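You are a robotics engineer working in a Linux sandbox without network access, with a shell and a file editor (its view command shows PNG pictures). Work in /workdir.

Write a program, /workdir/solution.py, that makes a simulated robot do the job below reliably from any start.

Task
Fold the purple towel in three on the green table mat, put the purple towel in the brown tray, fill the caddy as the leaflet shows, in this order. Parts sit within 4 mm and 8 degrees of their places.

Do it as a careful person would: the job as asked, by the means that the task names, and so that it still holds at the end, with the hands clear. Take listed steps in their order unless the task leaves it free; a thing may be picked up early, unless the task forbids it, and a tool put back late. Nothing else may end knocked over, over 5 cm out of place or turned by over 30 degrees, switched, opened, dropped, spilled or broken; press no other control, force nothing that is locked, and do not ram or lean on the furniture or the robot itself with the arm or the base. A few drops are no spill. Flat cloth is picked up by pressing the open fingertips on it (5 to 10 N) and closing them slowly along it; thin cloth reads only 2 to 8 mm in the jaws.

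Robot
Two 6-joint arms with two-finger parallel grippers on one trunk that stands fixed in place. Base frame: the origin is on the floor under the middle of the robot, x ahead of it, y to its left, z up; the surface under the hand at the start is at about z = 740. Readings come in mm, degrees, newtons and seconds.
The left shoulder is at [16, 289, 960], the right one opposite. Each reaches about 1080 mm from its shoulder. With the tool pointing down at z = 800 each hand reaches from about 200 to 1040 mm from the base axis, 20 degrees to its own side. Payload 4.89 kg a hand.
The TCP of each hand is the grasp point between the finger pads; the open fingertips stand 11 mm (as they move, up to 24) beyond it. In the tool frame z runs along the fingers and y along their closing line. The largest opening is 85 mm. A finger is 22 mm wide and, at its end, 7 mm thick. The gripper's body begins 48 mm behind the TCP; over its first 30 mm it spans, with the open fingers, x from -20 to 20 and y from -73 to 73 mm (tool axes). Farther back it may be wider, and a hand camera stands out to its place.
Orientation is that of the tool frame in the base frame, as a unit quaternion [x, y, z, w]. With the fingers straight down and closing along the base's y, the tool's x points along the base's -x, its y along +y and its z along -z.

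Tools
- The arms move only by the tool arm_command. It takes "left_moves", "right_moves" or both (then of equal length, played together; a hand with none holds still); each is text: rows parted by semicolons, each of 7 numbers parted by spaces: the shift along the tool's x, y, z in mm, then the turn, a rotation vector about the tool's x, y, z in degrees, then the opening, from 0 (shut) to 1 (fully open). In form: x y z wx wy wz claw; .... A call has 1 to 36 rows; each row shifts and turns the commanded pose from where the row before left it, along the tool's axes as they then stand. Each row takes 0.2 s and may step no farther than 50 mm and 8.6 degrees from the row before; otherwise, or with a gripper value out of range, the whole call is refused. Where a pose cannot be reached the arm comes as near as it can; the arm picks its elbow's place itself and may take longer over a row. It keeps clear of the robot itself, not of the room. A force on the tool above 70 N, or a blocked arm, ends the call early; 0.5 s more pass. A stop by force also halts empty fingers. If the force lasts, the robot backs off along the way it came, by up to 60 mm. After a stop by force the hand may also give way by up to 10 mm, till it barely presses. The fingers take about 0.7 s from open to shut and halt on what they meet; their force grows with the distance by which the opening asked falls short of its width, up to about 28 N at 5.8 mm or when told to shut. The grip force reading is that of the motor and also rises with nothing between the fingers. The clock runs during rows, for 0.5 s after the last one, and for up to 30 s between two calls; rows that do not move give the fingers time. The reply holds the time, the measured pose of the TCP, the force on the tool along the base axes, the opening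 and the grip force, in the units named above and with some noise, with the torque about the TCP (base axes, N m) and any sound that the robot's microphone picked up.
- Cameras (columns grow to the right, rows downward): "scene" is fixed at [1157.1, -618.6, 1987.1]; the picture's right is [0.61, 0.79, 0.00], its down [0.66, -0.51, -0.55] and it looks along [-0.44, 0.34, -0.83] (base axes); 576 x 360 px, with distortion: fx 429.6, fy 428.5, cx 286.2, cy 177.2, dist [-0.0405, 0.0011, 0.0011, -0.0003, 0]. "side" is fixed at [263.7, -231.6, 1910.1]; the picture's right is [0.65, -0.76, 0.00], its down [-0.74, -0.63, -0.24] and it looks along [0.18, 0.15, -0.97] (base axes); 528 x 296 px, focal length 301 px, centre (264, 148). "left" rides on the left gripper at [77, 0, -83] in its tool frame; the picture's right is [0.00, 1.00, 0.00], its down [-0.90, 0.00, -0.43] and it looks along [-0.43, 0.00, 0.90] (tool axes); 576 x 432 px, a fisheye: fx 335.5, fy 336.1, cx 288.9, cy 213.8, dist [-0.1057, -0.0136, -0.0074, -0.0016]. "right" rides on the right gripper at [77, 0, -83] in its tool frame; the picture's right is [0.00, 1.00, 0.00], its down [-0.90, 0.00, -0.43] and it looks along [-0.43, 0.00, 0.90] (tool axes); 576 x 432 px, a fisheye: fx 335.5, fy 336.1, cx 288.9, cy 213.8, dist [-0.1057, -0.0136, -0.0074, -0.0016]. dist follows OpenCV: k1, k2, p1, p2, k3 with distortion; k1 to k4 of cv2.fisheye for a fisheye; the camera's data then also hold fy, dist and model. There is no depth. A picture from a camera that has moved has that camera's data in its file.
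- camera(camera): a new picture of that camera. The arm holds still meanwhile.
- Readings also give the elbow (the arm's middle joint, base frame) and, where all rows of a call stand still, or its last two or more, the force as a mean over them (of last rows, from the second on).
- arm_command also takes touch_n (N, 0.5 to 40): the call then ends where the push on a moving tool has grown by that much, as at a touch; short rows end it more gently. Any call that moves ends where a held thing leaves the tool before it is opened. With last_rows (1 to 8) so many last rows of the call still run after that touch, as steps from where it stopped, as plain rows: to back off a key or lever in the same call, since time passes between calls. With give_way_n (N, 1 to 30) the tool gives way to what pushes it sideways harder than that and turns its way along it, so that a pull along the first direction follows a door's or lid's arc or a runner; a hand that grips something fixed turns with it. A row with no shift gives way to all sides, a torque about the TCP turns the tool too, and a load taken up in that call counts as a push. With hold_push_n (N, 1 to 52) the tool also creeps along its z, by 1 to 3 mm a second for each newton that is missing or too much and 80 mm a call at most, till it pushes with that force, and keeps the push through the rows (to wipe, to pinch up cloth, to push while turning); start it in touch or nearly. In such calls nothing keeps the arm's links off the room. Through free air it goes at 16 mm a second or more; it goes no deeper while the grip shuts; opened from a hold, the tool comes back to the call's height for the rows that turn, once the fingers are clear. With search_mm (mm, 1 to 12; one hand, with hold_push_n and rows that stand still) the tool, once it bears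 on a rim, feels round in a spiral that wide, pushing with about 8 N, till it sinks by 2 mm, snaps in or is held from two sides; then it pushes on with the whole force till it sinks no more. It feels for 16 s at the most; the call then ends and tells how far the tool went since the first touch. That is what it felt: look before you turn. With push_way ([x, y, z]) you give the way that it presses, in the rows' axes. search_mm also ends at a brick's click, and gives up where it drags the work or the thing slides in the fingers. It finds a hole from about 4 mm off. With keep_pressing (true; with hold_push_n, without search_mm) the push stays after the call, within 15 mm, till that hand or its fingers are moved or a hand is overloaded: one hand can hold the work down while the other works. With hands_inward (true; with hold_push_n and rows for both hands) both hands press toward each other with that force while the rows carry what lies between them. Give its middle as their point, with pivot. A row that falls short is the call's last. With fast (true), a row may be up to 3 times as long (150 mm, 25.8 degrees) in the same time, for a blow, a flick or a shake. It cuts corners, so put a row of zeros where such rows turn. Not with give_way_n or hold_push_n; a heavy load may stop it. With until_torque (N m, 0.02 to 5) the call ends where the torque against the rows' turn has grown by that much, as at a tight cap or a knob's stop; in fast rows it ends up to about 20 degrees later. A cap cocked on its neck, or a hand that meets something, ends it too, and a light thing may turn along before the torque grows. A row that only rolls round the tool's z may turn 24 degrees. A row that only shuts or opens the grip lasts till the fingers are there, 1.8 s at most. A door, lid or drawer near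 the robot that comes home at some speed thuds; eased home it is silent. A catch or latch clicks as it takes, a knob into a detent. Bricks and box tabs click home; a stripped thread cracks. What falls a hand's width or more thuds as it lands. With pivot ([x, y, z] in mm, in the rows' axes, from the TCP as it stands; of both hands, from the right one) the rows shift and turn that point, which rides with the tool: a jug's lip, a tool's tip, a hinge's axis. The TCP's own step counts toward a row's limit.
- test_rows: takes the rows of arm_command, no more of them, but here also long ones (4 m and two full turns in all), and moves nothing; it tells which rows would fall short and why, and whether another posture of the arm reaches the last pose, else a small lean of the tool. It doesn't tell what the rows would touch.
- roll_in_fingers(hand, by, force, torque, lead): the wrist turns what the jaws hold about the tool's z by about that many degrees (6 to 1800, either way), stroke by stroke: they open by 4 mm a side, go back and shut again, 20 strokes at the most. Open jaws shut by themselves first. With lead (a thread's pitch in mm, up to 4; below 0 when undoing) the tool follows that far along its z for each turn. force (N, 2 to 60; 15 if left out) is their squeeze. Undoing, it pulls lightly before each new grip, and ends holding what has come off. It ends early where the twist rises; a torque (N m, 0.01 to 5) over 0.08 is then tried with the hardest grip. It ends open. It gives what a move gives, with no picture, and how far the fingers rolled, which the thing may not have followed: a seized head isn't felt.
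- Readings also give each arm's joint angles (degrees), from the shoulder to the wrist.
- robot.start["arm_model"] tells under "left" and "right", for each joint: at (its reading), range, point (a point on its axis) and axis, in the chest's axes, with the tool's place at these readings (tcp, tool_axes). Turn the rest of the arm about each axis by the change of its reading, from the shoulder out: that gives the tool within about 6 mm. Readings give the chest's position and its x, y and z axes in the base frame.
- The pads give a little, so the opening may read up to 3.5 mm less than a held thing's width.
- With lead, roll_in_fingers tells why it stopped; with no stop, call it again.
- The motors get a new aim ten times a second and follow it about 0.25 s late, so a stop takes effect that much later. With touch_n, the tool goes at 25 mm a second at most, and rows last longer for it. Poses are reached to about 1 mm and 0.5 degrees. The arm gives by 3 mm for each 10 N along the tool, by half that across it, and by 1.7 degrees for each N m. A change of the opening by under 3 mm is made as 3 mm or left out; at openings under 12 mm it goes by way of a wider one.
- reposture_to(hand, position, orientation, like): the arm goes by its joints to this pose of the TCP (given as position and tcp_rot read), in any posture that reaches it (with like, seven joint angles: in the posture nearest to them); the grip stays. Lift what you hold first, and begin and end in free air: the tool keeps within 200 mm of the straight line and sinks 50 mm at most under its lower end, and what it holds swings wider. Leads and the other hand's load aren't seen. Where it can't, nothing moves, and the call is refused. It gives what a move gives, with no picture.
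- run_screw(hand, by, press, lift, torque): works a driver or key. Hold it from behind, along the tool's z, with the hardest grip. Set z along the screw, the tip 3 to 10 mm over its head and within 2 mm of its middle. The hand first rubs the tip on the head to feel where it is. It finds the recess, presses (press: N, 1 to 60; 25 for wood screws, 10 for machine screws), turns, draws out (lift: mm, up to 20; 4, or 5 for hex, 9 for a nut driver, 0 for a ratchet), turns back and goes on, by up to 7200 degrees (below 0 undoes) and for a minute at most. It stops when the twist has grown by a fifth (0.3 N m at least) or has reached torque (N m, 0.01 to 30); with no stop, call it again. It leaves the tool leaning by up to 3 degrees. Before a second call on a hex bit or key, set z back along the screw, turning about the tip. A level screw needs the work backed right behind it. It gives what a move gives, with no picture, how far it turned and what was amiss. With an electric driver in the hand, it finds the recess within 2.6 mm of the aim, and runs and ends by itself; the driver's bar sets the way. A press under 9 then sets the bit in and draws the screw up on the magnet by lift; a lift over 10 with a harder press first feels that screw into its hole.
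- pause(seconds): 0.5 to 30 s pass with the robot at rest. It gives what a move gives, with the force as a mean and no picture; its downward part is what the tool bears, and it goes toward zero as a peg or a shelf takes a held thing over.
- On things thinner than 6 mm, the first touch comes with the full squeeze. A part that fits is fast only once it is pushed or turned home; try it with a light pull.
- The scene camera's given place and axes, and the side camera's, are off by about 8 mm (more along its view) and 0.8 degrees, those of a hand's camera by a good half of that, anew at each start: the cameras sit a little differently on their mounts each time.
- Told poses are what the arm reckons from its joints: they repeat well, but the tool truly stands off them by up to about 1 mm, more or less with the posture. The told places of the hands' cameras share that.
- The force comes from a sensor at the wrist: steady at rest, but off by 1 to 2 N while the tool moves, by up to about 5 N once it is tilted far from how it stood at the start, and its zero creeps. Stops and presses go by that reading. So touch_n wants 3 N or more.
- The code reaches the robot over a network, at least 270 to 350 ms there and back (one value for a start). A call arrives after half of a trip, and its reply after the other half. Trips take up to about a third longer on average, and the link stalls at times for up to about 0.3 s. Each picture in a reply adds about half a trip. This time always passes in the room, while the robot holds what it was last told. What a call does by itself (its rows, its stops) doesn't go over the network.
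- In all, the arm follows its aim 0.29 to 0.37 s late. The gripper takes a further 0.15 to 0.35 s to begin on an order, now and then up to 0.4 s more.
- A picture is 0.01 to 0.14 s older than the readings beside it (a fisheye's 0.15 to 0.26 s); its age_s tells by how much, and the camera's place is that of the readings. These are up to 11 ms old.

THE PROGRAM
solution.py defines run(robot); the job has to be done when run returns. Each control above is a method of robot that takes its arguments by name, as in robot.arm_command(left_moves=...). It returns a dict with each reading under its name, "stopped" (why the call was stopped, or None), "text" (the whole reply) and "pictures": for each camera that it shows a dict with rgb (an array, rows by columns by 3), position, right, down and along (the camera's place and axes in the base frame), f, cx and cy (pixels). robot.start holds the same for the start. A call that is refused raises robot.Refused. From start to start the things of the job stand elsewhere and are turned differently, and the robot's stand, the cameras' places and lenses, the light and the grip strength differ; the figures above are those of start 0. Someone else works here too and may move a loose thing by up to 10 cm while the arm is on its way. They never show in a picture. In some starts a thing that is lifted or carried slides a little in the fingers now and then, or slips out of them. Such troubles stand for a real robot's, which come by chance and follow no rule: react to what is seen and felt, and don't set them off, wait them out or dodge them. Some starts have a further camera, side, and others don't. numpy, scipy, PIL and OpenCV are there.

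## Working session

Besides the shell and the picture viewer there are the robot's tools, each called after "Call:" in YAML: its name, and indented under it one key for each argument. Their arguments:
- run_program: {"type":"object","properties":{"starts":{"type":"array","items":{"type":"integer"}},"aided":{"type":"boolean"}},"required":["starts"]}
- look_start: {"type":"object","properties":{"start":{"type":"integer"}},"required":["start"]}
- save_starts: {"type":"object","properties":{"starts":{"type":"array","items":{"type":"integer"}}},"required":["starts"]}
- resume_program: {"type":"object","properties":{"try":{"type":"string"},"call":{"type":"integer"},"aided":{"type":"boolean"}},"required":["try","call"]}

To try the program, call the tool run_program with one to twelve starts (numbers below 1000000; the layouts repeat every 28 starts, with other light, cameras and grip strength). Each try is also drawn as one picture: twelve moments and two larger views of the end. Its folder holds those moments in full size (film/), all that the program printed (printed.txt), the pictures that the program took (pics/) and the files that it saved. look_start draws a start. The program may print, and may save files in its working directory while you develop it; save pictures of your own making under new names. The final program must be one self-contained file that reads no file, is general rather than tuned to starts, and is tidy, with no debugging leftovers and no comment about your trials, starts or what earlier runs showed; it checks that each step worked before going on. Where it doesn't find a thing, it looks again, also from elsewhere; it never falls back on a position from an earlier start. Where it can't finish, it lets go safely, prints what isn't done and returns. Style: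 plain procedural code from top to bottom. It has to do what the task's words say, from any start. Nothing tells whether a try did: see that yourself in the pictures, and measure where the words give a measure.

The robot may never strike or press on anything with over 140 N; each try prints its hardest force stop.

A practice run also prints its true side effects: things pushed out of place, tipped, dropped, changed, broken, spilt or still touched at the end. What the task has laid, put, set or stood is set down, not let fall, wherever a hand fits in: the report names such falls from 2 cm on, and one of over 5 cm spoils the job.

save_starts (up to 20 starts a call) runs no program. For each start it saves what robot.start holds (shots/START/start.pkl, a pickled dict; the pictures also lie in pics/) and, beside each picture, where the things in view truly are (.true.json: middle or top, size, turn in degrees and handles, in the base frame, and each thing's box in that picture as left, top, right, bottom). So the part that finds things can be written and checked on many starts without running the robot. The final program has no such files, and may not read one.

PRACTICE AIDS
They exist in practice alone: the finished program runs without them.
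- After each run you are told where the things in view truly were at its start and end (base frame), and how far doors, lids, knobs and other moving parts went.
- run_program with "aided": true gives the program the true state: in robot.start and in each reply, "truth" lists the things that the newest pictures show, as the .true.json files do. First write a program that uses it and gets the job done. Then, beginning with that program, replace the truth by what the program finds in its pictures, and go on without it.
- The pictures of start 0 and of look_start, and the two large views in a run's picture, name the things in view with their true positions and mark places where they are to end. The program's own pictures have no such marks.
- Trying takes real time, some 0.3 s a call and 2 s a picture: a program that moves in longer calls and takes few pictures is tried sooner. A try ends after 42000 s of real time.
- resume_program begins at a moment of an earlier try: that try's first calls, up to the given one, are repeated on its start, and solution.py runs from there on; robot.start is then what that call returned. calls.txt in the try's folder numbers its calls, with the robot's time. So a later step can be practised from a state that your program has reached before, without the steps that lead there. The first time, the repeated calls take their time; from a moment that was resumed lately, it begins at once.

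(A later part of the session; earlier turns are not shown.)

```bash
cd /workdir && cat src/p6_parts.py src/p5_look.py
```

```text
# ---------------------------------------------------------------- room round the gripper

def bodies(*left_out):
    return np.vstack([placed(pose, MODELS[name]["body"]) for name, pose in state["things"].items()
                      if name not in left_out])


def hand_gap(pose, opening, points):
    """The least distance from the gripper to any of these points."""
    boxes = gripper_boxes(opening)
    near = placed(inverse(pose), points[np.linalg.norm(points - pose[0], axis=1) < 190])
    outside = np.maximum(boxes[:, :1] - near, near - boxes[:, 1:])
    return (np.linalg.norm(outside.clip(0), axis=2) + outside.max(2).clip(None, 0)).min(initial=99)


def gripper_points(pose, opening):
    return placed(pose, np.vstack([grid(*(np.linspace(low, high, int((high - low) / 10) + 2) for low, high in box.T))
                                   for box in gripper_boxes(opening)]))


def height_above_table(pose, opening):
    return pose[0][2] + (gripper_boxes(opening) * pose[1][2]).min(1).sum(1).min() - TABLE


def backed(pose, distance):
    return pose[0] - distance * pose[1][:, 2], pose[1]


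def hover(pose):
    """The pose from which the hand comes straight in."""
    return backed(pose, max(70, (CLEAR - pose[0][2]) / -pose[1][2, 2]))


def cheapest(options, hands, left_out, passed=()):
    """Of options (cost, tool pose, width, opening, ...) the best one with room for arm and gripper, and its hand."""
    everything, loose = bodies(*left_out), bodies(*left_out, "board", *passed)
    best, least = (None, None), np.inf
    for option in sorted(options, key=lambda option: option[0]):
        cost, pose, closed, opening = option[:4]
        if cost >= least:
            break
        for hand in hands:
            room = min(arm_room({hand: station, other(hand): rest_pose(other(hand))})
                       for station in (pose, hover(pose), (at_height(pose[0], CLEAR), pose[1])))
            if room < 0 or height_above_table(pose, closed) < 1 or hand_gap(pose, closed, everything) < 0.5:
                continue
            gap = min(hand_gap(backed(pose, distance), opening, loose) for distance in (0, 35, 70))
            total = cost + 60 * (hand != hands[0]) + 3 * max(0, 14 - gap) + 0.1 * max(0, 20 - room) ** 2
            if gap > 2 and total < least:
                best, least = (hand, option), total
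    return best


# ---------------------------------------------------------------- picking up

STRAIGHT = {0: 0, 12: 15, -12: 15, 25: 40, -25: 40}  # leans of the tool, with their costs
ASLANT = {50: 0, 42: 10, 90: 150, -90: 150}  # the first two leave room to turn a flat part by a right angle


def flat_holds(name, pose):
    """Holds on the drainer or soap: (fingertips' place, up, closing line, width, leans)."""
    lengthwise, across, top = pose[1].T * (-1 if posture(pose) == "upturned" else 1)
    upright = posture(pose) == "upright"
    centre, rise = placed(pose, MODELS[name]["body"].mean(0)), 1 if name == "drainer" and upright else -3.5
    sides = [(across, 52)] if name == "drainer" else [(across, 36), (lengthwise, 56)]
    ups = (top, -top) if name == "soap" and posture(pose) == "tipped" else (top,)
    return [(centre + rise * up, up, sign * y, closed, STRAIGHT if upright else ASLANT)
            for up in ups for y, closed in sides for sign in (1, -1)]


def bottle_holds(pose):
    _, across, axis = pose[1].T
    if posture(pose) == "upright":
        return [(placed(pose, 30 * UP), axis, turn(yaw * axis) @ across, 26, STRAIGHT) for yaw in range(0, 360, 15)]
    y = unit(np.cross(UP, axis))
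    up, leans = np.cross(axis, y), {50: 0, 42: 10, 25: 160, 0: 150, -25: 160}
    return [(placed(pose, 32 * UP) - depth * up, up, sign * y, 26,
             {sign * lean: cost + 5 * (8 - depth) for lean, cost in leans.items()})
            for sign in (1, -1) for depth in (8, 4)]


def grasps(name, pose=None):
    """Ways to take a part as it lies, or in another pose: (cost, tool pose, width between the pads, opening)."""
    pose = pose or state["things"][name]
    holds, rolls = (bottle_holds(pose), (0,)) if name in RINGS else (flat_holds(name, pose), (0, 7, -7))
    options = []
    for tips, up, y, closed, leans in holds:
        for (lean, cost), roll in itertools.product(leans.items(), rolls):
            z = turn(lean * y) @ -up
            R = np.c_[np.cross(y, z), y, z] @ turn([roll, 0, 0])
            p = tips + 11 * abs(np.sin(np.radians(lean))) * up - tip_reach(closed) * R[:, 2]
            cost += 0.08 * abs(heading(-R[:, 0]) + 20) + 0.3 * closed + 6 * abs(roll)
            cost += 90 * sum(ramp(angle_between(y, tried), 30, 0) for place, tried in state["failed"][name]
                             if np.linalg.norm(place - pose[0]) < 10)
            options += [(cost + extra, (p, R), closed, closed + spare) for spare, extra in ((22, 0), (10, 15), (4, 90))]
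    return options


def reach_in(name, hand, pose, opening):
    """Come along the fingers to a grasp, if the part still lies there. True if they got round it untouched."""
    part = state["things"][name]
    depth = tip_reach(opening) - placed(inverse(pose), placed(part, MODELS[name]["body"]))[:, 2].min()
    if travel({hand: (*hover(pose), opening)}) or move({hand: [to(*backed(pose, depth + 22))]}, 16):
        return False
    settle([hand])
    seen, share = fit([picture(hand)], MODELS[name], part, np.eye(6, 2) * 2, (5, 2.5, 1.2))
    log("   last look", share, seen[0] - part[0])  #DEV
    if share < 0.3 or np.linalg.norm(seen[0] - part[0]) > 4 + len(state["failed"][name]):
        return False
    touched = move({hand: [to(*backed(pose, 8)), to(*pose, rows=4)]}, 5, touch_n=5)
    return not touched or (pose[0] - measured(hand)[0]) @ pose[1][:, 2] < 3


def withdraw(hand, opening):
    """Open the fingers that far and draw them straight out."""
    pose = aim(hand)[:2]
    move({hand: [to(opening=opening), to(rows=2), to(*backed(pose, 12), rows=3), to(*hover(pose))]}, 25)


def squared_grip(name, grip):
    """A part's pose in the tool frame once the pads have centred and squared it. The soap's nearer face is its top."""
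    R, centre = grip[1], MODELS[name]["body"].mean(0)
    if name in RINGS:
        R = turn(swing(R[:, 2], unit(R[:, 2] * (1, 0, 1)))) @ R
    else:
        side = R[:, abs(R[1]).argmax()]
        R = turn(swing(side, np.array([0, np.sign(side[1]), 0]))) @ R
    if name == "soap" and R[2, 2] > 0:
        R = R @ turn([180, 0, 0])
    return placed(grip, centre) * (1, 0, 1) - R @ centre, R


def close_views(name, hand="left", yaw=-30):
    make_way(hand)
    return look(hand, middle(name), 200, yaw, -30) + look(hand, middle(name), 190, yaw, 8)


def found_again(name, views):
    """Bring a part's pose up to date, wherever it lies by now. True if that is about where it was expected."""
    expected = middle(name)
    if track(views, name):
        return np.linalg.norm(middle(name) - expected) < 25
    search(name, expected)
    return False


def pick(name):
    """Take a part. Returns the hand, the part's pose in its tool frame and its width there; or None."""
    hand, option = cheapest(grasps(name), HANDS, [name])
    log("PICK", name, hand, option and (option[0], option[1][1][:, 2], heading(-option[1][1][:, 0]), option[2:]))  #DEV
    if not hand or not found_again(name, close_views(name, hand, heading(np.cross(option[1][1][:, 1], UP)))):
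        return None
    hand, option = cheapest(grasps(name), [hand], [name])
    if not hand:
        return None
    _, pose, closed, opening = option
    around = reach_in(name, hand, pose, opening)
    if around:
        move({hand: [to(opening=closed + 4, rows=2), to(opening=closed - 9, rows=4), to(rows=3)]})
    if not around or not closed - 5 < width(hand) < closed + 2:
        log("GRASP FAILED", around, width(hand))  #DEV
        state["failed"][name].append((state["things"][name][0], pose[1][:, 1]))
        withdraw(hand, opening)
        return None
    state["held"][hand] = name
    return hand, squared_grip(name, compose(inverse(measured(hand)), state["things"][name])), closed


# ---------------------------------------------------------------- putting down

def homes(name):
    """The poses that the leaflet gives a part, with their costs."""
    caddy = state["things"]["caddy"]
    if name in RINGS:
        return [(0, compose(caddy, (RINGS[name] - SOCKET_DEPTH * UP, turn(yaw * UP)))) for yaw in range(0, 360, 15)]
    return [(0, compose(caddy, (RECESS + 16 * (name == "soap") * UP, turn(yaw * UP)))) for yaw in (0, 180)]


def in_the_way(points):
    return state["lanes"].query(points)[0].min() < 10


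def free_spots(name, rest=LEVEL_POSE):
    """Poses with room to park a part, on the board or on the table beside it, with their costs; the best first."""
    board, body = state["things"]["board"], placed(rest, MODELS[name]["body"])
    neighbours, radius = cKDTree(bodies(name, "board")[:, :2]), np.linalg.norm(body[:, :2], axis=1).max()
    envelope = np.vstack([circle(radius + 4, z) for z in (0, body[:, 2].max())])
    spots = []
    for spot in grid(range(-130, 131, 13), range(-156, 157, 13), [0]):
        inside = min(155 - abs(spot[0]), 90 - abs(spot[1]))
        p = placed(board, spot + 8 * UP * (inside > 0))
        room = neighbours.query(p[:2])[0] - radius
        flat = inside > 6 + 0.7 * radius or inside < -8 - radius
        if flat and room > 14 and not in_the_way(p + envelope):
            if min(arm_room({"left": (p + 45 * UP, down(yaw))}) for yaw in (-90, 0)) > 10:
                off_board = (inside < 0) * (12 if p[1] > board[0][1] else 60)
                spots.append((max(0, 45 - room) + 0.03 * np.linalg.norm(p - middle(name)) + off_board, p))
    return [(cost, compose((p, turn(yaw * UP)), rest)) for cost, p in sorted(spots, key=lambda spot: spot[0])[:40]
            for yaw in range(0, 360, 30)]


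def handier_spots(name, hand):
    """Poses from which a held part can be righted with a new grip: a bottle lying another way, a flat part on end."""
    R, body = state["things"][name][1], MODELS[name]["body"]
    if name in RINGS:
        R = turn(-heading(R[:, 2]) * UP) @ R
        R = turn(swing(R[:, 2], np.eye(3)[0])) @ R
    else:
        R = turn(swing(max(circle(1, 0, 4), key=lambda side: aim(hand)[1][:, 2] @ R @ side), -UP))
    spots = free_spots(name, (-at_height(R @ body.mean(0), (body @ R[2]).min()), R))
    handy = ((cost, pose) for cost, pose in spots
             if cheapest([option for option in grasps(name, pose) if option[0] < 100], ["left"], [name])[0])
    return list(itertools.islice(handy, 30))


def parking_place(name, hold):
    return (choose_place(name, *hold, free_spots(name)) or choose_place(name, *hold, handier_spots(name, hold[0]))
            or state["things"][name])


def choose_place(name, hand, grip, closed, targets, passed=()):
    """The best of these poses for a held part, and the opening to let it go with."""
    options = []
    for cost, target in targets:
        pose = compose(target, inverse(grip))
        lean = angle_between(pose[1][:, 2], -UP)
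        cost += 0.2 * lean + 0.05 * np.linalg.norm(turn_vector(aim(hand)[1].T @ pose[1]))
        if lean < 53:
            options.append((cost, pose, closed, closed + 10, target))
    option = cheapest(options, [hand], [name], passed)[1]
    return option and option[4]


def carry(name, hand, grip, goal):
    """Bring a held part to a pose, no higher than it takes to pass over the others. True if it's still held."""
    goals, others, held = {hand: (*goal, aim(hand)[2])}, bodies(name), placed(grip, MODELS[name]["body"])
    tree, squeezed = cKDTree(others), width(hand)
    for floor in np.arange(aim(hand)[0][2] + 25, CLEAR + 60, 10):
        routes = plan_travel(goals, floor)
        if routes and all(tree.query(placed(pose, held))[0].min() > 16 and hand_gap(pose, squeezed, others) > 10
                          and placed(pose, held)[:, 2].min() > TABLE + 22 for pose in routes[hand][1:]):
            break
    return not travel(goals, floor) and width(hand) > squeezed - 3


def without_parts(view):
    """A view with the parts blanked out."""
    hidden = np.any([silhouette(view, placed(pose, MODELS[name]["body"]))
                     for name, pose in state["things"].items() if name in PARTS], axis=0)
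    return dict(view, rgb=np.where(hidden[..., None], np.float32(np.nan), view["rgb"]))


def caddy_stayed(views, proof=0.55):
    """Whether the caddy still stands about where it stood; if so, its place is brought up to date."""
    views, model, (p, R) = [without_parts(view) for view in views], MODELS["caddy"], state["things"]["caddy"]
    whole, freedom = dict(model, pieces=model["pieces"] + model["shell"]), np.diag([2, 2, 0.01, 0.01, 0.01, 1])
    fits = [fit(views, whole, (place, R), freedom, (2.5, 1.5, 1)) for place in (p, *(p + circle(4, 0, 6)))]
    found, share = max(fits, key=lambda result: result[1] + 0.12 * (result is fits[0]))
    log("   caddy again", share, found[0] - state["things"]["caddy"][0]); log_found("caddy", found)  #DEV
    return share > proof and note("caddy", found)


def seen_in_hand(view, name, tool, grip):
    """The pose of a held part, which may have slid down or turned between the pads."""
    (p, R), (x, y, z), pads = compose(tool, grip), tool[1].T, backed(tool, -12)[0]
    lever = np.radians(np.cross(y, p - pads))
    freedom = np.c_[np.r_[x, 0, 0, 0], np.r_[0.3 * y, 0, 0, 0], np.r_[2 * z, 0, 0, 0], np.r_[2 * lever, 2 * y]]
    guesses = [compose((pads - slid * UP, turn(angle * y)), (p - pads, R))
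               for slid, angle in ((0, 0), (6, 0), (12, 0), (0, 15), (0, -15))]
    fits = [fit([view], MODELS[name], guess, freedom, (5, 3, 1.5, 0.8)) for guess in guesses]
    seen, share = max(fits, key=lambda result: result[1] + 0.15 * (result is fits[0]))
    log("   in hand", share, (seen[0] - p) @ tool[1], turn_vector(seen[1] @ R.T) @ tool[1]); log_found(name, (p, R), "felt"); log_found(name, seen, "seen")  #DEV
    return seen if share > 0.45 and np.linalg.norm(seen[0] - p) > 1.2 else (p, R)


def recheck(name, hand, grip, target, at_home):
    """Look at the part in the fingers and at the caddy under it. Returns grip and target, or None if amiss."""
    settle([hand])
    view, tool, caddy = picture(hand), measured(hand), state["things"]["caddy"]
    note(name, seen_in_hand(view, name, tool, grip))
    if at_home and not caddy_stayed([view], 0.55 - 0.08 * state["doubts"]):
        state["doubts"] += 1
        return None
    target = compose(state["things"]["caddy"], compose(inverse(caddy), target))
    return compose(inverse(tool), state["things"][name]), target


def set_down(name, hand, grip, closed, target, at_home):
    """Lower the held part till it bears on its place, feeling for the seat if it lands on a rim, and let go."""
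    pose = compose(target, inverse(grip))
    normal = state["things"]["caddy"][1][:, 2] if at_home else UP
    rim = at_home * (SOCKET_DEPTH if name in RINGS else 4.5 * (name == "drainer"))
    move({hand: [to(pose[0] + (rim + 7) * normal, pose[1], rows=2), to(rows=2)]}, 14)
    touched = move({hand: [to(pose[0] - (3 if at_home else 9) * normal)]}, 2, touch_n=4)
    high = (measured(hand)[0] - pose[0]) @ normal
    log("   set down", bool(touched), high)  #DEV
    if touched and rim and high > 0.6 * rim:
        move({hand: [to(rows=3)]}, hold_push_n=6, search_mm=4, push_way=list(-normal @ pose[1]))
        log("   searched", (measured(hand)[0] - pose[0]))  #DEV
    state["things"][name] = compose(measured(hand), grip)
    move({hand: [to(measured(hand)[0] + 0.2 * normal)]})
    withdraw(hand, closed + (3.5 if at_home and name == "drainer" else 10))
    state["held"][hand] = None


def shift_part(name, to_home):
    """One attempt to bring a part home or to a free spot. True if it was set down in the caddy.

    A part that is not upright is first righted on a free spot.
    """
    hold = pick(name)
    if not hold:
        return False
    hand, grip, closed = hold
    ready = to_home and posture(state["things"][name]) == "upright"
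    target = ready and choose_place(name, *hold, homes(name), ("caddy", "drainer"))
    for at_home in (True, False)[not target:]:
        target = target if at_home else parking_place(name, hold)
        pose = compose(target, inverse(grip))
        log("PLACE", name, at_home, target[0], pose[1][:, 2], heading(-pose[1][:, 0]))  #DEV
        if not carry(name, hand, grip, (pose[0] + 28 * UP, pose[1])):
            break
        checked = recheck(name, hand, grip, target, at_home)
        if checked:
            set_down(name, hand, checked[0], closed, checked[1], at_home)
            return at_home
    log("CARRY FAILED")  #DEV
    state["things"][name] = compose(measured(hand), grip)
    let_go(hand)
    return False


def let_go(hand):
    """Set down whatever the hand holds, open it and raise it."""
    if state["held"][hand] and width(hand) > aim(hand)[2] + 2:
        move({hand: [to(at_height(aim(hand)[0], TABLE + 20))]}, 4, touch_n=5)
    withdraw(hand, min(85, width(hand) + 16))
    state["held"][hand] = None


def can_take(name):
    return bool(cheapest(grasps(name), HANDS, [name])[0])


def first_to_move(name):
    """A part itself if it can be taken as it lies, or else the loose neighbour that is most in the hand's way."""
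    if not can_take(name):
        found_again(name, close_views(name))
    if can_take(name):
        return name
    loose = [part for part in PARTS if part in state["things"] and part not in {name, *state["home"]}]
    option = cheapest(grasps(name), HANDS, [name, *loose])[1]
    part = None
    if option:
        lane = np.vstack([gripper_points(backed(option[1], distance), option[3]) for distance in (0, 70)])
        state["lanes"] = cKDTree(np.vstack([state["lanes"].data, lane]))
        loose.sort(key=lambda part: np.linalg.norm(lane - middle(part), axis=1).min())
        part = next(filter(can_take, loose), None)
    require(part, f"no hand gets round the {TITLES.get(name, name)}")
    return part


def clear(lanes):
    """Park the parts that lie at these points, the tall ones first."""
    state["lanes"] = cKDTree(lanes)
    for _ in range(12):
        names = [name for name in reversed(PARTS) if name in state["things"]
                 and in_the_way(placed(state["things"][name], MODELS[name]["body"]))]
        log("CLEAR", names)  #DEV
        if not names:
            return
        shift_part(first_to_move(max(names, key=lambda name: middle(name)[2])), False)
    require(False, "the parts that are in the way could not be put aside")


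# ---------------------------------------------------------------- filling the caddy

def is_home(views, name):
    """Whether these views show a part where the leaflet has it."""
    model, home = MODELS[name], homes(name)[0][1]
    above_rim = dict(model, pieces=model["pieces"][name in RINGS:])
    freedom = np.diag([3, 3, 3, 0.5, 0.5, 0.1] if name in RINGS else [3, 3, 3, 1.5, 1.5, 5])
    seen, share = fit(views, above_rim, home, freedom, (5, 3, 1.5))
    p, R = compose(inverse(home), seen)
    log("   home?", name, share, p, turn_vector(R)); log_found(name, seen, "seated")  #DEV
    sits = share > 0.5 and np.hypot(p[0], p[1]) < 3.2 and abs(p[2]) < 3.5 and np.linalg.norm(turn_vector(R)) < 5
    return sits and note(name, seen)


def see_caddy():
    """Look at the caddy from two sides, wherever it stands by now. Returns the views."""
    views = caddy_views()
    if views and caddy_stayed(views):
        return views
    if not track(views, "caddy"):
        search("caddy", middle("caddy"))
    views = caddy_views()
    track(views, "caddy", 20)
    return views


def fill_caddy():
    """Put in one part after the other, and after each see which of them sit in their places."""
    see_caddy()
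    clear(gripper_points(compose(state["things"]["caddy"], (RECESS + 30 * UP, down())), 62))
    for _ in range(18):
        name = next(name for name in PARTS if name not in state["home"])
        if name not in state["things"]:
            search(name, middle("board"))
        part = first_to_move(name)
        put_in = shift_part(part, part == name)
        views = see_caddy()
        if put_in:
            hidden = {"drainer"} if "soap" in {name, *state["home"]} else set()
            state["home"] = hidden | {part for part in {name, *state["home"]} - hidden
                                      if is_home(views, part) or is_home(close_views(part), part)}
            if len(state["home"]) == len(PARTS):
                return
    require(False, f"the {TITLES.get(name, name)} does not sit in its place")
# ---------------------------------------------------------------- looking

def burnt_out(shot):
    return (shot["rgb"][..., 1] > 248).mean()


def picture(hand):
    """A view from a hand's camera. The exposure wavers, so an overexposed picture is taken again."""
    shots = []
    while len(shots) < 6 and all(burnt_out(shot) > 0.1 for shot in shots):
        shots.append(state["robot"].camera(camera=hand)["pictures"][hand])
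    shot = min(shots, key=burnt_out)
    if width(hand) > 84 and state["mount proof"][hand] < 0.79:
        calibrate(hand, shot)
    log_view({"pictures": {hand: shot}}, None, [round(float(burnt_out(s)), 2) for s in shots])  #DEV
    return make_view(shot, hand)


def look(hand, target, distance, yaw, tilt):
    """Picture a target from about this distance, yaw and tilt. Returns a list of that view, or an empty one."""
    changes = sorted(itertools.product(range(-90, 91, 15), range(-40, 41, 10)), key=lambda c: abs(c[0]) + 2 * abs(c[1]))
    for yaw_change, tilt_change in changes:
        R = down(yaw + yaw_change, tilt + tilt_change)
        sight = R @ unit(np.array([-0.22, 0, 1]))
        p = target - distance * sight - R @ (77, 0, -83)
        goal = {hand: (p + sight * max(0, CLEAR - p[2]) / sight[2], R, 85.0)}
        if -46 < tilt + tilt_change < 36 and arm_room({**state["aim"], **goal}) > 5 and plan_travel(goal, CLEAR):
            travel(goal)
            return [picture(hand)]
    return []


def middle(name):
    return placed(state["things"][name], MODELS[name]["body"].mean(0))


def note(name, pose):
    """Remember where a thing was found, if it was."""
    if pose:
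        state["things"][name] = pose
    return bool(pose)


def track(views, name, reach=130):
    """Find a thing again, about where it was last seen."""
    return bool(views) and note(name, detect(views, name, middle(name), (reach, reach), state["things"][name]))


def overview(centre):
    make_way("left")
    return [view for shift, yaw, tilt in (((0, 20, 0), -90, -12), ((-50, 0, 0), 0, -20), ((0, -20, 0), 80, -8))
            for view in look("left", centre + shift, 400, yaw, tilt)]


def search(name, centre):
    """Look for a thing about a place, then farther and farther from it, with either hand."""
    for shift in ((0, 0, 0), (-60, -250, 0), (-60, 200, 0), (0, -500, 0), (0, 450, 0)):
        target = at_height(centre, TABLE) + shift
        hand = min(HANDS, key=lambda h: abs(target[1] + 100 - state["base"][h][1]))
        make_way(hand)
        views = []
        for yaw in (-70, 70, 0):
            views += look(hand, target, 400, yaw, -28)
            if len(views) > (name in PARTS) and note(name, detect(views, name, target, (300, 260))):
                return
    require(False, f"the {TITLES.get(name, name)} was not found")


def caddy_views():
    make_way("left")
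    yaws = sorted((-80, 40), key=lambda yaw: abs(yaw - heading(-aim("left")[1][:, 0])))
    return [view for yaw in yaws for view in look("left", middle("caddy"), 240, yaw, 5)]


def survey(centre):
    """Find the caddy, true up the left camera on its rings, and find the parts and what stands near them."""
    views = overview(centre)
    if not any(note("caddy", detect([view], "caddy", centre, (300, 260))) for view in views):
        search("caddy", centre)
    close = caddy_views()
    state["mount proof"]["left"] = 1.0
    note("caddy", fit(close + views, MODELS["caddy"], state["things"]["caddy"], np.eye(6) * 8, tune_mount=True)[0])
    log("mount", state["mount"]["left"].round(2).tolist()); log_found("caddy", state["things"]["caddy"])  #DEV
    for name in PARTS + ("board",):
        note(name, detect(views, name, centre, (300, 260)))
    if "board" not in state["things"]:
        search("board", centre)
    beyond = at_height(middle("board"), TABLE) + (60, 190, 0)
    for yaw in (-90, -30, 30):
        views = look("left", beyond, 400, yaw, -12)
        if note("box", views and detect(views, "box", beyond, (220, 90))):
            break
    for name in PARTS:
        if name not in state["things"]:
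            note(name, views and detect(views, name, beyond, (300, 160)))
```

```bash
cd /workdir && cat src/p4_models.py src/dev.py; ls runs | tail -20; cat runs/074_start3268/calls.txt | cut -c1-170 | head -60
```

```text
# ---------------------------------------------------------------- what the things look like
# A model has its origin under its middle. Its pieces are convex outlines, each with the layer that is higher
# inside than outside. A pattern is a resting pose with probes: a layer, the contrast expected between two
# sets of points, and those sets. A thing that looks different when tipped or upturned has other pieces for that.

LEVEL_POSE = (np.zeros(3), np.eye(3))


def rounded(length, breadth, radius, z):
    arc = circle(radius, z, 16) @ turn(11.25 * UP)
    return arc + np.sign(arc) * (length / 2 - radius, breadth / 2 - radius, 0)


def faces(length, breadth, *heights):
    return grid(*(np.linspace(-size / 2, size / 2, int(size / 6) + 2) for size in (length, breadth)), heights)


def side_probes(layer, contrast, length, breadth, z, inset, outset):
    shares, offsets, probes = np.linspace(-0.38, 0.38, 7), (-inset, outset), []
    for sign in (1, -1):
        probes += [(layer, contrast, *(grid([sign * (length / 2 + d)], shares * breadth, [z]) for d in offsets)),
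                   (layer, contrast, *(grid(shares * length, [sign * (breadth / 2 + d)], [z]) for d in offsets))]
    return probes


def make_model(body, pieces, patterns, yaws, proof, round_body=False):
    solid = ConvexHull(np.vstack([piece[0] for piece in pieces])).equations if round_body else np.eye(1, 4, 3)
    return {"body": body, "pieces": pieces, "patterns": patterns, "yaws": yaws, "solid": solid, "proof": proof}


def bottle_model(colour):
    def tube(*rims):
        return np.vstack([circle(*rim) for rim in rims])

    pieces = [(tube((11.6, 0), (13, 1), (13, 25.5)), TINTS[colour], 0.16),
              (tube((13, 44), (13, 54), (9, 59.5)), TINTS[colour], 0.16), (tube((9, 59.5), (9, 71.5)), "level", 0)]
    standing = [(colour, 0.5, circle(10, z, 8), circle(22, z, 8)) for z in (14, 54)]
    standing.append((colour, 0.4, circle(12, 54, 8), circle(3, 71, 4)))
    lying = [(colour, 0.6, grid(band, [-6, 6], [15]), grid(beside, aside, [15])) for band, beside, aside in
             (([-30, -18], [-30, -18], [-19, 19]), ([16], [16], [-19, 19]), ([-18, 16], [0], [-6, 6]),
              ([16], [32], [0]), ([-30], [-44], [0]))]
    body = tube(*[(13, z, 12) for z in range(0, 57, 7)], (9, 64, 12), (9, 72, 12))
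    return make_model(body, pieces, [(LEVEL_POSE, standing), ((np.array([-36, 0, 13.0]), turn([0, 90, 0])), lying)],
                      range(0, 360, 15), 0.55, round_body=True)


def caddy_model():
    rings = [(RINGS[colour], TINTS[colour]) for colour in RINGS]
    pieces = [(circle(19) + ring, tint, 0.12) for ring, tint in rings]
    pieces.append((grid([-43, 43], [-53, 3], [13]), "level", 0))
    probes = [(tint, 0.16, circle(17, 0, 12) + ring, circle(22.5, 0, 12) + ring) for ring, tint in rings]
    body = np.vstack([faces(140, 116, 13), faces(140, 48, 22) + (0, 34, 0)])
    shell = np.vstack([grid([-70, 70], [-58, 58], [0, 13]), grid([-70, 70], [10, 58], [22])])
    return dict(make_model(body, pieces, [(LEVEL_POSE, probes)], range(0, 360, 4), 0.5), shell=[(shell, "level", 0)])


def drainer_model():
    gaps = np.arange(-2, 3) * 14.4

    def slots(reach, z):
        return [(grid([x - 2.2, x + 2.2], [-reach, reach], [z]), "level", -0.25) for x in gaps]

    def stripes(ys, z):
        return [("level", 0.45, grid([x + side * 7.2], ys, [z]), grid([x], ys, [z])) for x in gaps for side in (1, -1)]

    rails = [("level", 0.45, grid(gaps, [side * 21], [16]), grid(gaps, [side * 11], [8])) for side in (1, -1)]
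    patterns = [(LEVEL_POSE, stripes([-21, -8, 8, 21], 16)),
                ((16 * UP, turn([180, 0, 0])), stripes([-10, 0, 10], 8) + 2 * rails)]
    model = make_model(faces(82, 52, 0, 16), slots(26, 16) + [(grid([-41, 41], [-26, 26], [16]), "level", 0)],
                       patterns, range(0, 180, 6), 0.6)
    model["upturned"] = slots(16, 8) + [(grid([-41, 41], [side * 16, side * 26], [0]), "level", 0) for side in (1, -1)]
    model["tipped"] = [(grid([-41, 41], [-26, 26], [0, 16]), "level", 0)]
    return model


def soap_model():
    shell = np.vstack([rounded(56 - 2 * inset, 36 - 2 * inset, 5 - inset, z)
                       for inset, rise in ((4.5, 0), (1.5, 1.5), (0, 5)) for z in (rise, 19 - rise)])
    patterns = [(LEVEL_POSE, side_probes("pink", 0.6, 56, 36, 13, 4, 6)),
                ((np.array([0, 9.5, 18]), turn([90, 0, 0])), side_probes("pink", 0.6, 56, 19, 20, 4, 10))]
    return make_model(faces(56, 36, 0, 19), [(shell, "pink", 0.3)], patterns, range(0, 180, 10), 0.55)


def holder_model(colour, length, breadth, height, margin=0):
    shell = np.vstack([rounded(length, breadth, 16, height), rounded(length - 8, breadth - 8, 16, 0)])
    probes = side_probes(colour, 0.6, length, breadth, height / 2, 8, height / 2)
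    return make_model(faces(length + margin, breadth + margin, height), [(shell, colour, 0.3)], [(LEVEL_POSE, probes)],
                      range(0, 180, 3), 0.4)


def board_model():
    probes = side_probes("yellowish", -0.16, 299, 169, 8, 6, 4)
    return make_model(faces(310, 180, 8), [(rounded(299, 169, 1, 8), "yellowish", -0.1)], [(LEVEL_POSE, probes)],
                      range(0, 180, 2), 0.4)


RECESS, SOCKET_DEPTH = np.array([0.0, -25.0, 8.5]), 13.0
RINGS = {"blue": np.array([45.0, 34, 22]), "green": np.array([0.0, 34, 22]), "orange": np.array([-45.0, 34, 22])}
TINTS = {"blue": "bluish", "green": "greenish", "orange": "yellowish"}
MODELS = {"caddy": caddy_model(), "drainer": drainer_model(), "soap": soap_model(), "board": board_model(),
          **{colour: bottle_model(colour) for colour in RINGS},
          "tray": holder_model("brown", 375, 235, 28), "box": holder_model("sage", 194, 134, 70, 6)}


# ---------------------------------------------------------------- finding things in pictures

def match(views, probes, yaws, centre, reach):
    """The few places and yaws within reach of a centre where the probes fit the views best."""
    cell = 2.0
    radius = max(np.linalg.norm(points[:, :2], axis=1).max() for probe in probes for points in probe[2:])
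    margin = int(radius / cell) + 2
    xs, ys = (np.arange(-int(r / cell) - margin, int(r / cell) + margin + 1) * cell for r in reach)
    plane = centre + np.dstack([*np.meshgrid(xs, ys, indexing="ij"), np.zeros((len(xs), len(ys)))])
    nx, ny = len(xs) - 2 * margin, len(ys) - 2 * margin
    scores = np.zeros((len(yaws), nx, ny), np.float32)
    for view in views:
        wanted = {(probe[0], points[0, 2]) for probe in probes for points in probe[2:]}
        maps = {(layer, z): sample(view, layer, plane + z * UP) for layer, z in wanted}
        for score, yaw in zip(scores, yaws):
            R, product = turn(yaw * UP), 1
            for layer, contrast, *sets in probes:
                high, low = (sum(maps[layer, points[0, 2]][i:i + nx, j:j + ny]
                                 for i, j, _ in (points @ R.T / cell + margin).round().astype(int)) / len(points)
                             for points in sets)
                product = product * cv2.patchNaNs((high - low) / contrast, 0.16).clip(0.08, 1.3)
            fitness = product ** (1 / len(probes))
            score += 0.3 * fitness + 0.7 * cv2.dilate(fitness, np.ones((3, 3)))
    best, places = scores.max(0), []
    for _ in range(4):
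        i, j = np.unravel_index(best.argmax(), best.shape)
        if best[i, j] > max(0.2 * len(views), 0.6 * scores.max()):
            pose = plane[i + margin, j + margin], turn(yaws[scores[:, i, j].argmax()] * UP)
            places.append((pose, best[i, j] / scores.max()))
        best[max(i - 4, 0):i + 5, max(j - 4, 0):j + 5] = 0
    return places


def shows_pink(views, pose):
    """Whether a soap at this pose shows its own colour in some view, and not just glare."""
    body = placed(pose, MODELS["soap"]["body"] * (0.85, 0.85, 1))
    return any((sample(view, "pink", body) > 0.7).mean() > 0.2 for view in views)


def detect(views, name, centre, reach, guess=None):
    """The pose of a thing that lies within reach of a centre, or None. Where it is guessed, less proof will do."""
    model, loose = MODELS[name], name in PARTS + ("caddy",)
    tilt = 1 if name == "soap" else 6  # the soap's rounded outline tells little of its tilt
    freedom = np.diag([6, 6, 5, tilt, tilt, 8] if loose else [9, 9, 0.1, 0.1, 0.1, 3])
    starts = [(compose(place, rest), score) for rest, probes in model["patterns"]
              for place, score in match(views, probes, model["yaws"], at_height(centre, TABLE + 6 * loose), reach)]
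    best, most = None, 0
    state["last"] = []  #DEV
    for start, score in starts + [(guess, 0.95)] * bool(guess):
        pose, share = fit(views, model, start, freedom, (14, 7, 4, 2, 1.2)[loose:])
        state["last"].append((pose, share, score))  #DEV
        guessed = bool(guess) and np.linalg.norm(pose[0] - guess[0]) < 10
        proven = share > model["proof"] - 0.1 * (guessed and (score == 1 or name == "drainer"))
        if proven and share + 0.3 * score > most and (name != "soap" or guessed or shows_pink(views, pose)):
            sunk = max(0, TABLE - placed(pose, model["body"])[:, 2].min())
            best, most = (pose[0] + sunk * UP, pose[1]), share + 0.3 * score
    log("   detect", name, [(round(float(f[1]), 2), round(float(f[2]), 2)) for f in state["last"]]); log_found(name, best)  #DEV
    return best


def calibrate(hand, picture):
    """Correct the told place of a hand's camera by where it sees its own open fingertips."""
    view, (p, R), half = make_view(picture, hand, blank=False), measured(hand), width(hand) / 2
    profile = [(11, -2), (11, 9.4), (10, 10.4), (-10, 10.4), (-11, 9.4), (-11, -15)]
    pads = [np.array([(x, side * y, z) for x, z in profile for y in (half, half + 6.5)]) for side in (1, -1)]
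    model = {"pieces": [(pad, "level", -0.4) for pad in pads], "solid": np.array([[-0.5, 0, 0.86, 6.6]])}
    points, outward = map(np.vstack, zip(*(outline(view, (p, R), pad, model["solid"]) for pad in pads)))
    axes = camera_pose(view)[1]
    shifts = grid(range(-12, 13), range(-12, 13), range(-20, 21, 2)) @ axes.T
    pixels = project(view, placed((p, R), points) + shifts[:, None])
    contrast = read(view["level"], pixels + 3 * outward) - read(view["level"], pixels - 3 * outward)
    shift = shifts[contrast.clip(-0.5, 0.8).mean(1).argmax()]
    (seen, _), share = fit([view], model, (p + shift, R), np.eye(6, 3) * 3, (1.5, 0.8, 0.5))
    if share > state["mount proof"][hand]:
        state["mount proof"][hand] = share
        state["mount"][hand] = state["mount"][hand] + np.r_[(p - seen) @ axes, 0, 0, 0]
    log("calibrate", hand, share, state["mount"][hand])  #DEV
def log(*a):
    with np.printoptions(precision=1, suppress=True, linewidth=250):
        with open('log.txt', 'a') as f: print(*[round(float(v), 2) if isinstance(v, (float, np.floating)) else v for v in a], file=f)
def log_move(pieces, options, why):
    r = state['reply']
    extra = [l[:150] for l in r['text'].split('\n') if not l.startswith(('left_', 'right_', 'chest', 'time', 'left joints', 'right joints', 'stopped', 'stops so', 'hardest'))]
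    log('   t=%.1f' % r['time_s'], *[x for h in pieces for x in (h[0], measured(h)[0], 'e', measured(h)[0] - aim(h)[0], 'F', np.array(r[h + '_wrist_force']), 'w', r[h + '_width'])], options or '', (why or '')[:90], extra or '')
def dev_start(robot):
    s = robot.start
    camera = robot.camera
    def logged_camera(**k):
        reply = camera(**k)
        for t in reply.get('truth', []): TRUTH[t['name']] = t
        return reply
    robot.camera = logged_camera
    if 'left_position' not in s or 'arm_model' not in s:
        s = {**s, **robot.pause(seconds=0.5), 'pictures': s['pictures'], 'arm_model': {'left': {'point': [[60, 420, 0]]}, 'right': {'point': [[60, -420, 0]]}}}
    return s
TRUTH = {}
SHOTS = []
def log_view(reply, view=None, tag=''):
    import pickle
    for t in reply.get('truth', []): TRUTH[t['name']] = t
    SHOTS.append(1)
    pic = dict(next(iter(reply['pictures'].values())))
    pic['png'] = cv2.imencode('.png', pic.pop('rgb')[..., ::-1])[1]
    h = next(iter(reply['pictures']))
    pickle.dump(dict(pic=pic, cam=h, truth=dict(TRUTH), tag=tag, opening=width(h) if h in HANDS else 0, tool=measured(h) if h in HANDS else None, mount=state['mount'].get(h), things=dict(state['things'])), open('v%03d.pkl' % len(SHOTS), 'wb'))
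    log('   view', len(SHOTS), h, tag)
NAMES = dict(caddy='white soap caddy', drainer='slatted drainer', soap='pink soap', orange='small orange bottle', green='small green bottle', blue='small blue bottle', board='caddy board', tray='brown tray', box='green linen box')
MID = dict(caddy=11, drainer=8, soap=9.5, orange=36, green=36, blue=36, board=4, tray=14, box=35)
def log_found(name, pose, tag='found'):
    t = TRUTH.get(NAMES[name])
    if pose is None: return log('   NOT FOUND', name, t and t['centre'])
    c = placed(pose, MID[name] * UP); tilt = angle_between(pose[1][:, 2], UP)
    log('   ' + tag, name, c, 'tilt', tilt, 'yaw', heading(pose[1][:, 0]), *(['ERR', c - t['centre'], 'dtilt', tilt - t['tilt'], 'dyaw', 0 if name in RINGS else (heading(pose[1][:, 0]) - t['yaw'] + 45) % 90 - 45] if t else []))
def final_report():
    if NAMES['caddy'] in TRUTH:
        c = TRUTH[NAMES['caddy']]
        for n in PARTS:
            t = TRUTH[NAMES[n]]; log('FINAL', n, (np.array(t['centre']) - c['centre']) @ turn(c['yaw'] * UP), 'tilt', t['tilt'], c['tilt'], 'yaw', (t['yaw'] - c['yaw'] + 90) % 180 - 90)
def log_towel(seen=True):
    t = TRUTH.get('purple towel')
    if seen:
        f, size = towel_frame(); log('TOWEL seen', f[0][:2], 'yaw', heading(f[1][:, 0]), size, 'fill', len(cloth()) * 4 / size.prod())
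    if t: log('TOWEL true', np.array(t['own_corners']).astype(int).tolist(), 'hull', np.array(t['corners'])[:, :2].astype(int).tolist(), t['top_z'], t['lies_open'])
def swing_over(ways, step): return move(ways, step)
def truth_survey(centre):
    for t in state['robot'].start['truth']: TRUTH.setdefault(t['name'], t)
    for n, N in NAMES.items():
        if N in TRUTH and n != 'tray':
            t = TRUTH[N]; state['things'][n] = (np.array(t['centre']) - MID[n] * UP, turn((t['yaw'] + 90 * (n in ('board', 'box'))) * UP))
def dev_rng():
    return state.setdefault('rng', np.random.default_rng(int(state['robot'].start['pictures']['scene']['position'][0] * 1000) % 100000))
072_start2219
072_start2248
072_start2277
072_start2306
072_start2335
073_start2161
073_start500022
074_start3036
074_start3065
074_start3094
074_start3123
074_start3152
074_start3181
074_start3210
074_start3239
074_start3268
074_start3297
074_start3326
074_start3355
075_start3268
1 3.8 s arm_command
2 6.3 s arm_command
3 6.7 s camera
4 10.1 s arm_command
5 10.5 s camera
6 13.2 s arm_command
7 17.1 s arm_command
8 17.4 s camera
9 21.4 s arm_command
10 21.8 s camera
11 25.4 s arm_command
12 25.8 s camera
13 28.8 s arm_command
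14 29.2 s camera
15 33.7 s arm_command
16 34.1 s camera
17 40.5 s arm_command
18 40.8 s camera
19 44.6 s arm_command
20 45.0 s camera
21 47.4 s arm_command
22 47.8 s camera
23 49.8 s arm_command
24 51.1 s arm_command
25 52.5 s pause
26 52.9 s camera
27 57.2 s arm_command
28 60.8 s arm_command
29 63.8 s arm_command
30 65.2 s pause
31 65.6 s camera
32 67.7 s arm_command
33 69.9 s arm_command
34 71.3 s pause
35 72.5 s arm_command
36 75.6 s arm_command
37 78.7 s arm_command
38 81.5 s arm_command
39 81.9 s camera
40 86.2 s arm_command
41 86.6 s camera
42 87.2 s camera
43 89.7 s arm_command
44 91.1 s arm_command
45 92.5 s pause
46 93.0 s camera
47 103.9 s arm_command
48 105.3 s pause
49 108.1 s arm_command
50 112.0 s arm_command
51 114.7 s arm_command
52 115.1 s camera
53 119.4 s arm_command
54 119.8 s camera
55 120.4 s camera
56 122.8 s arm_command
57 124.3 s arm_command
58 125.7 s pause
59 126.1 s camera
60 136.4 s arm_command
```

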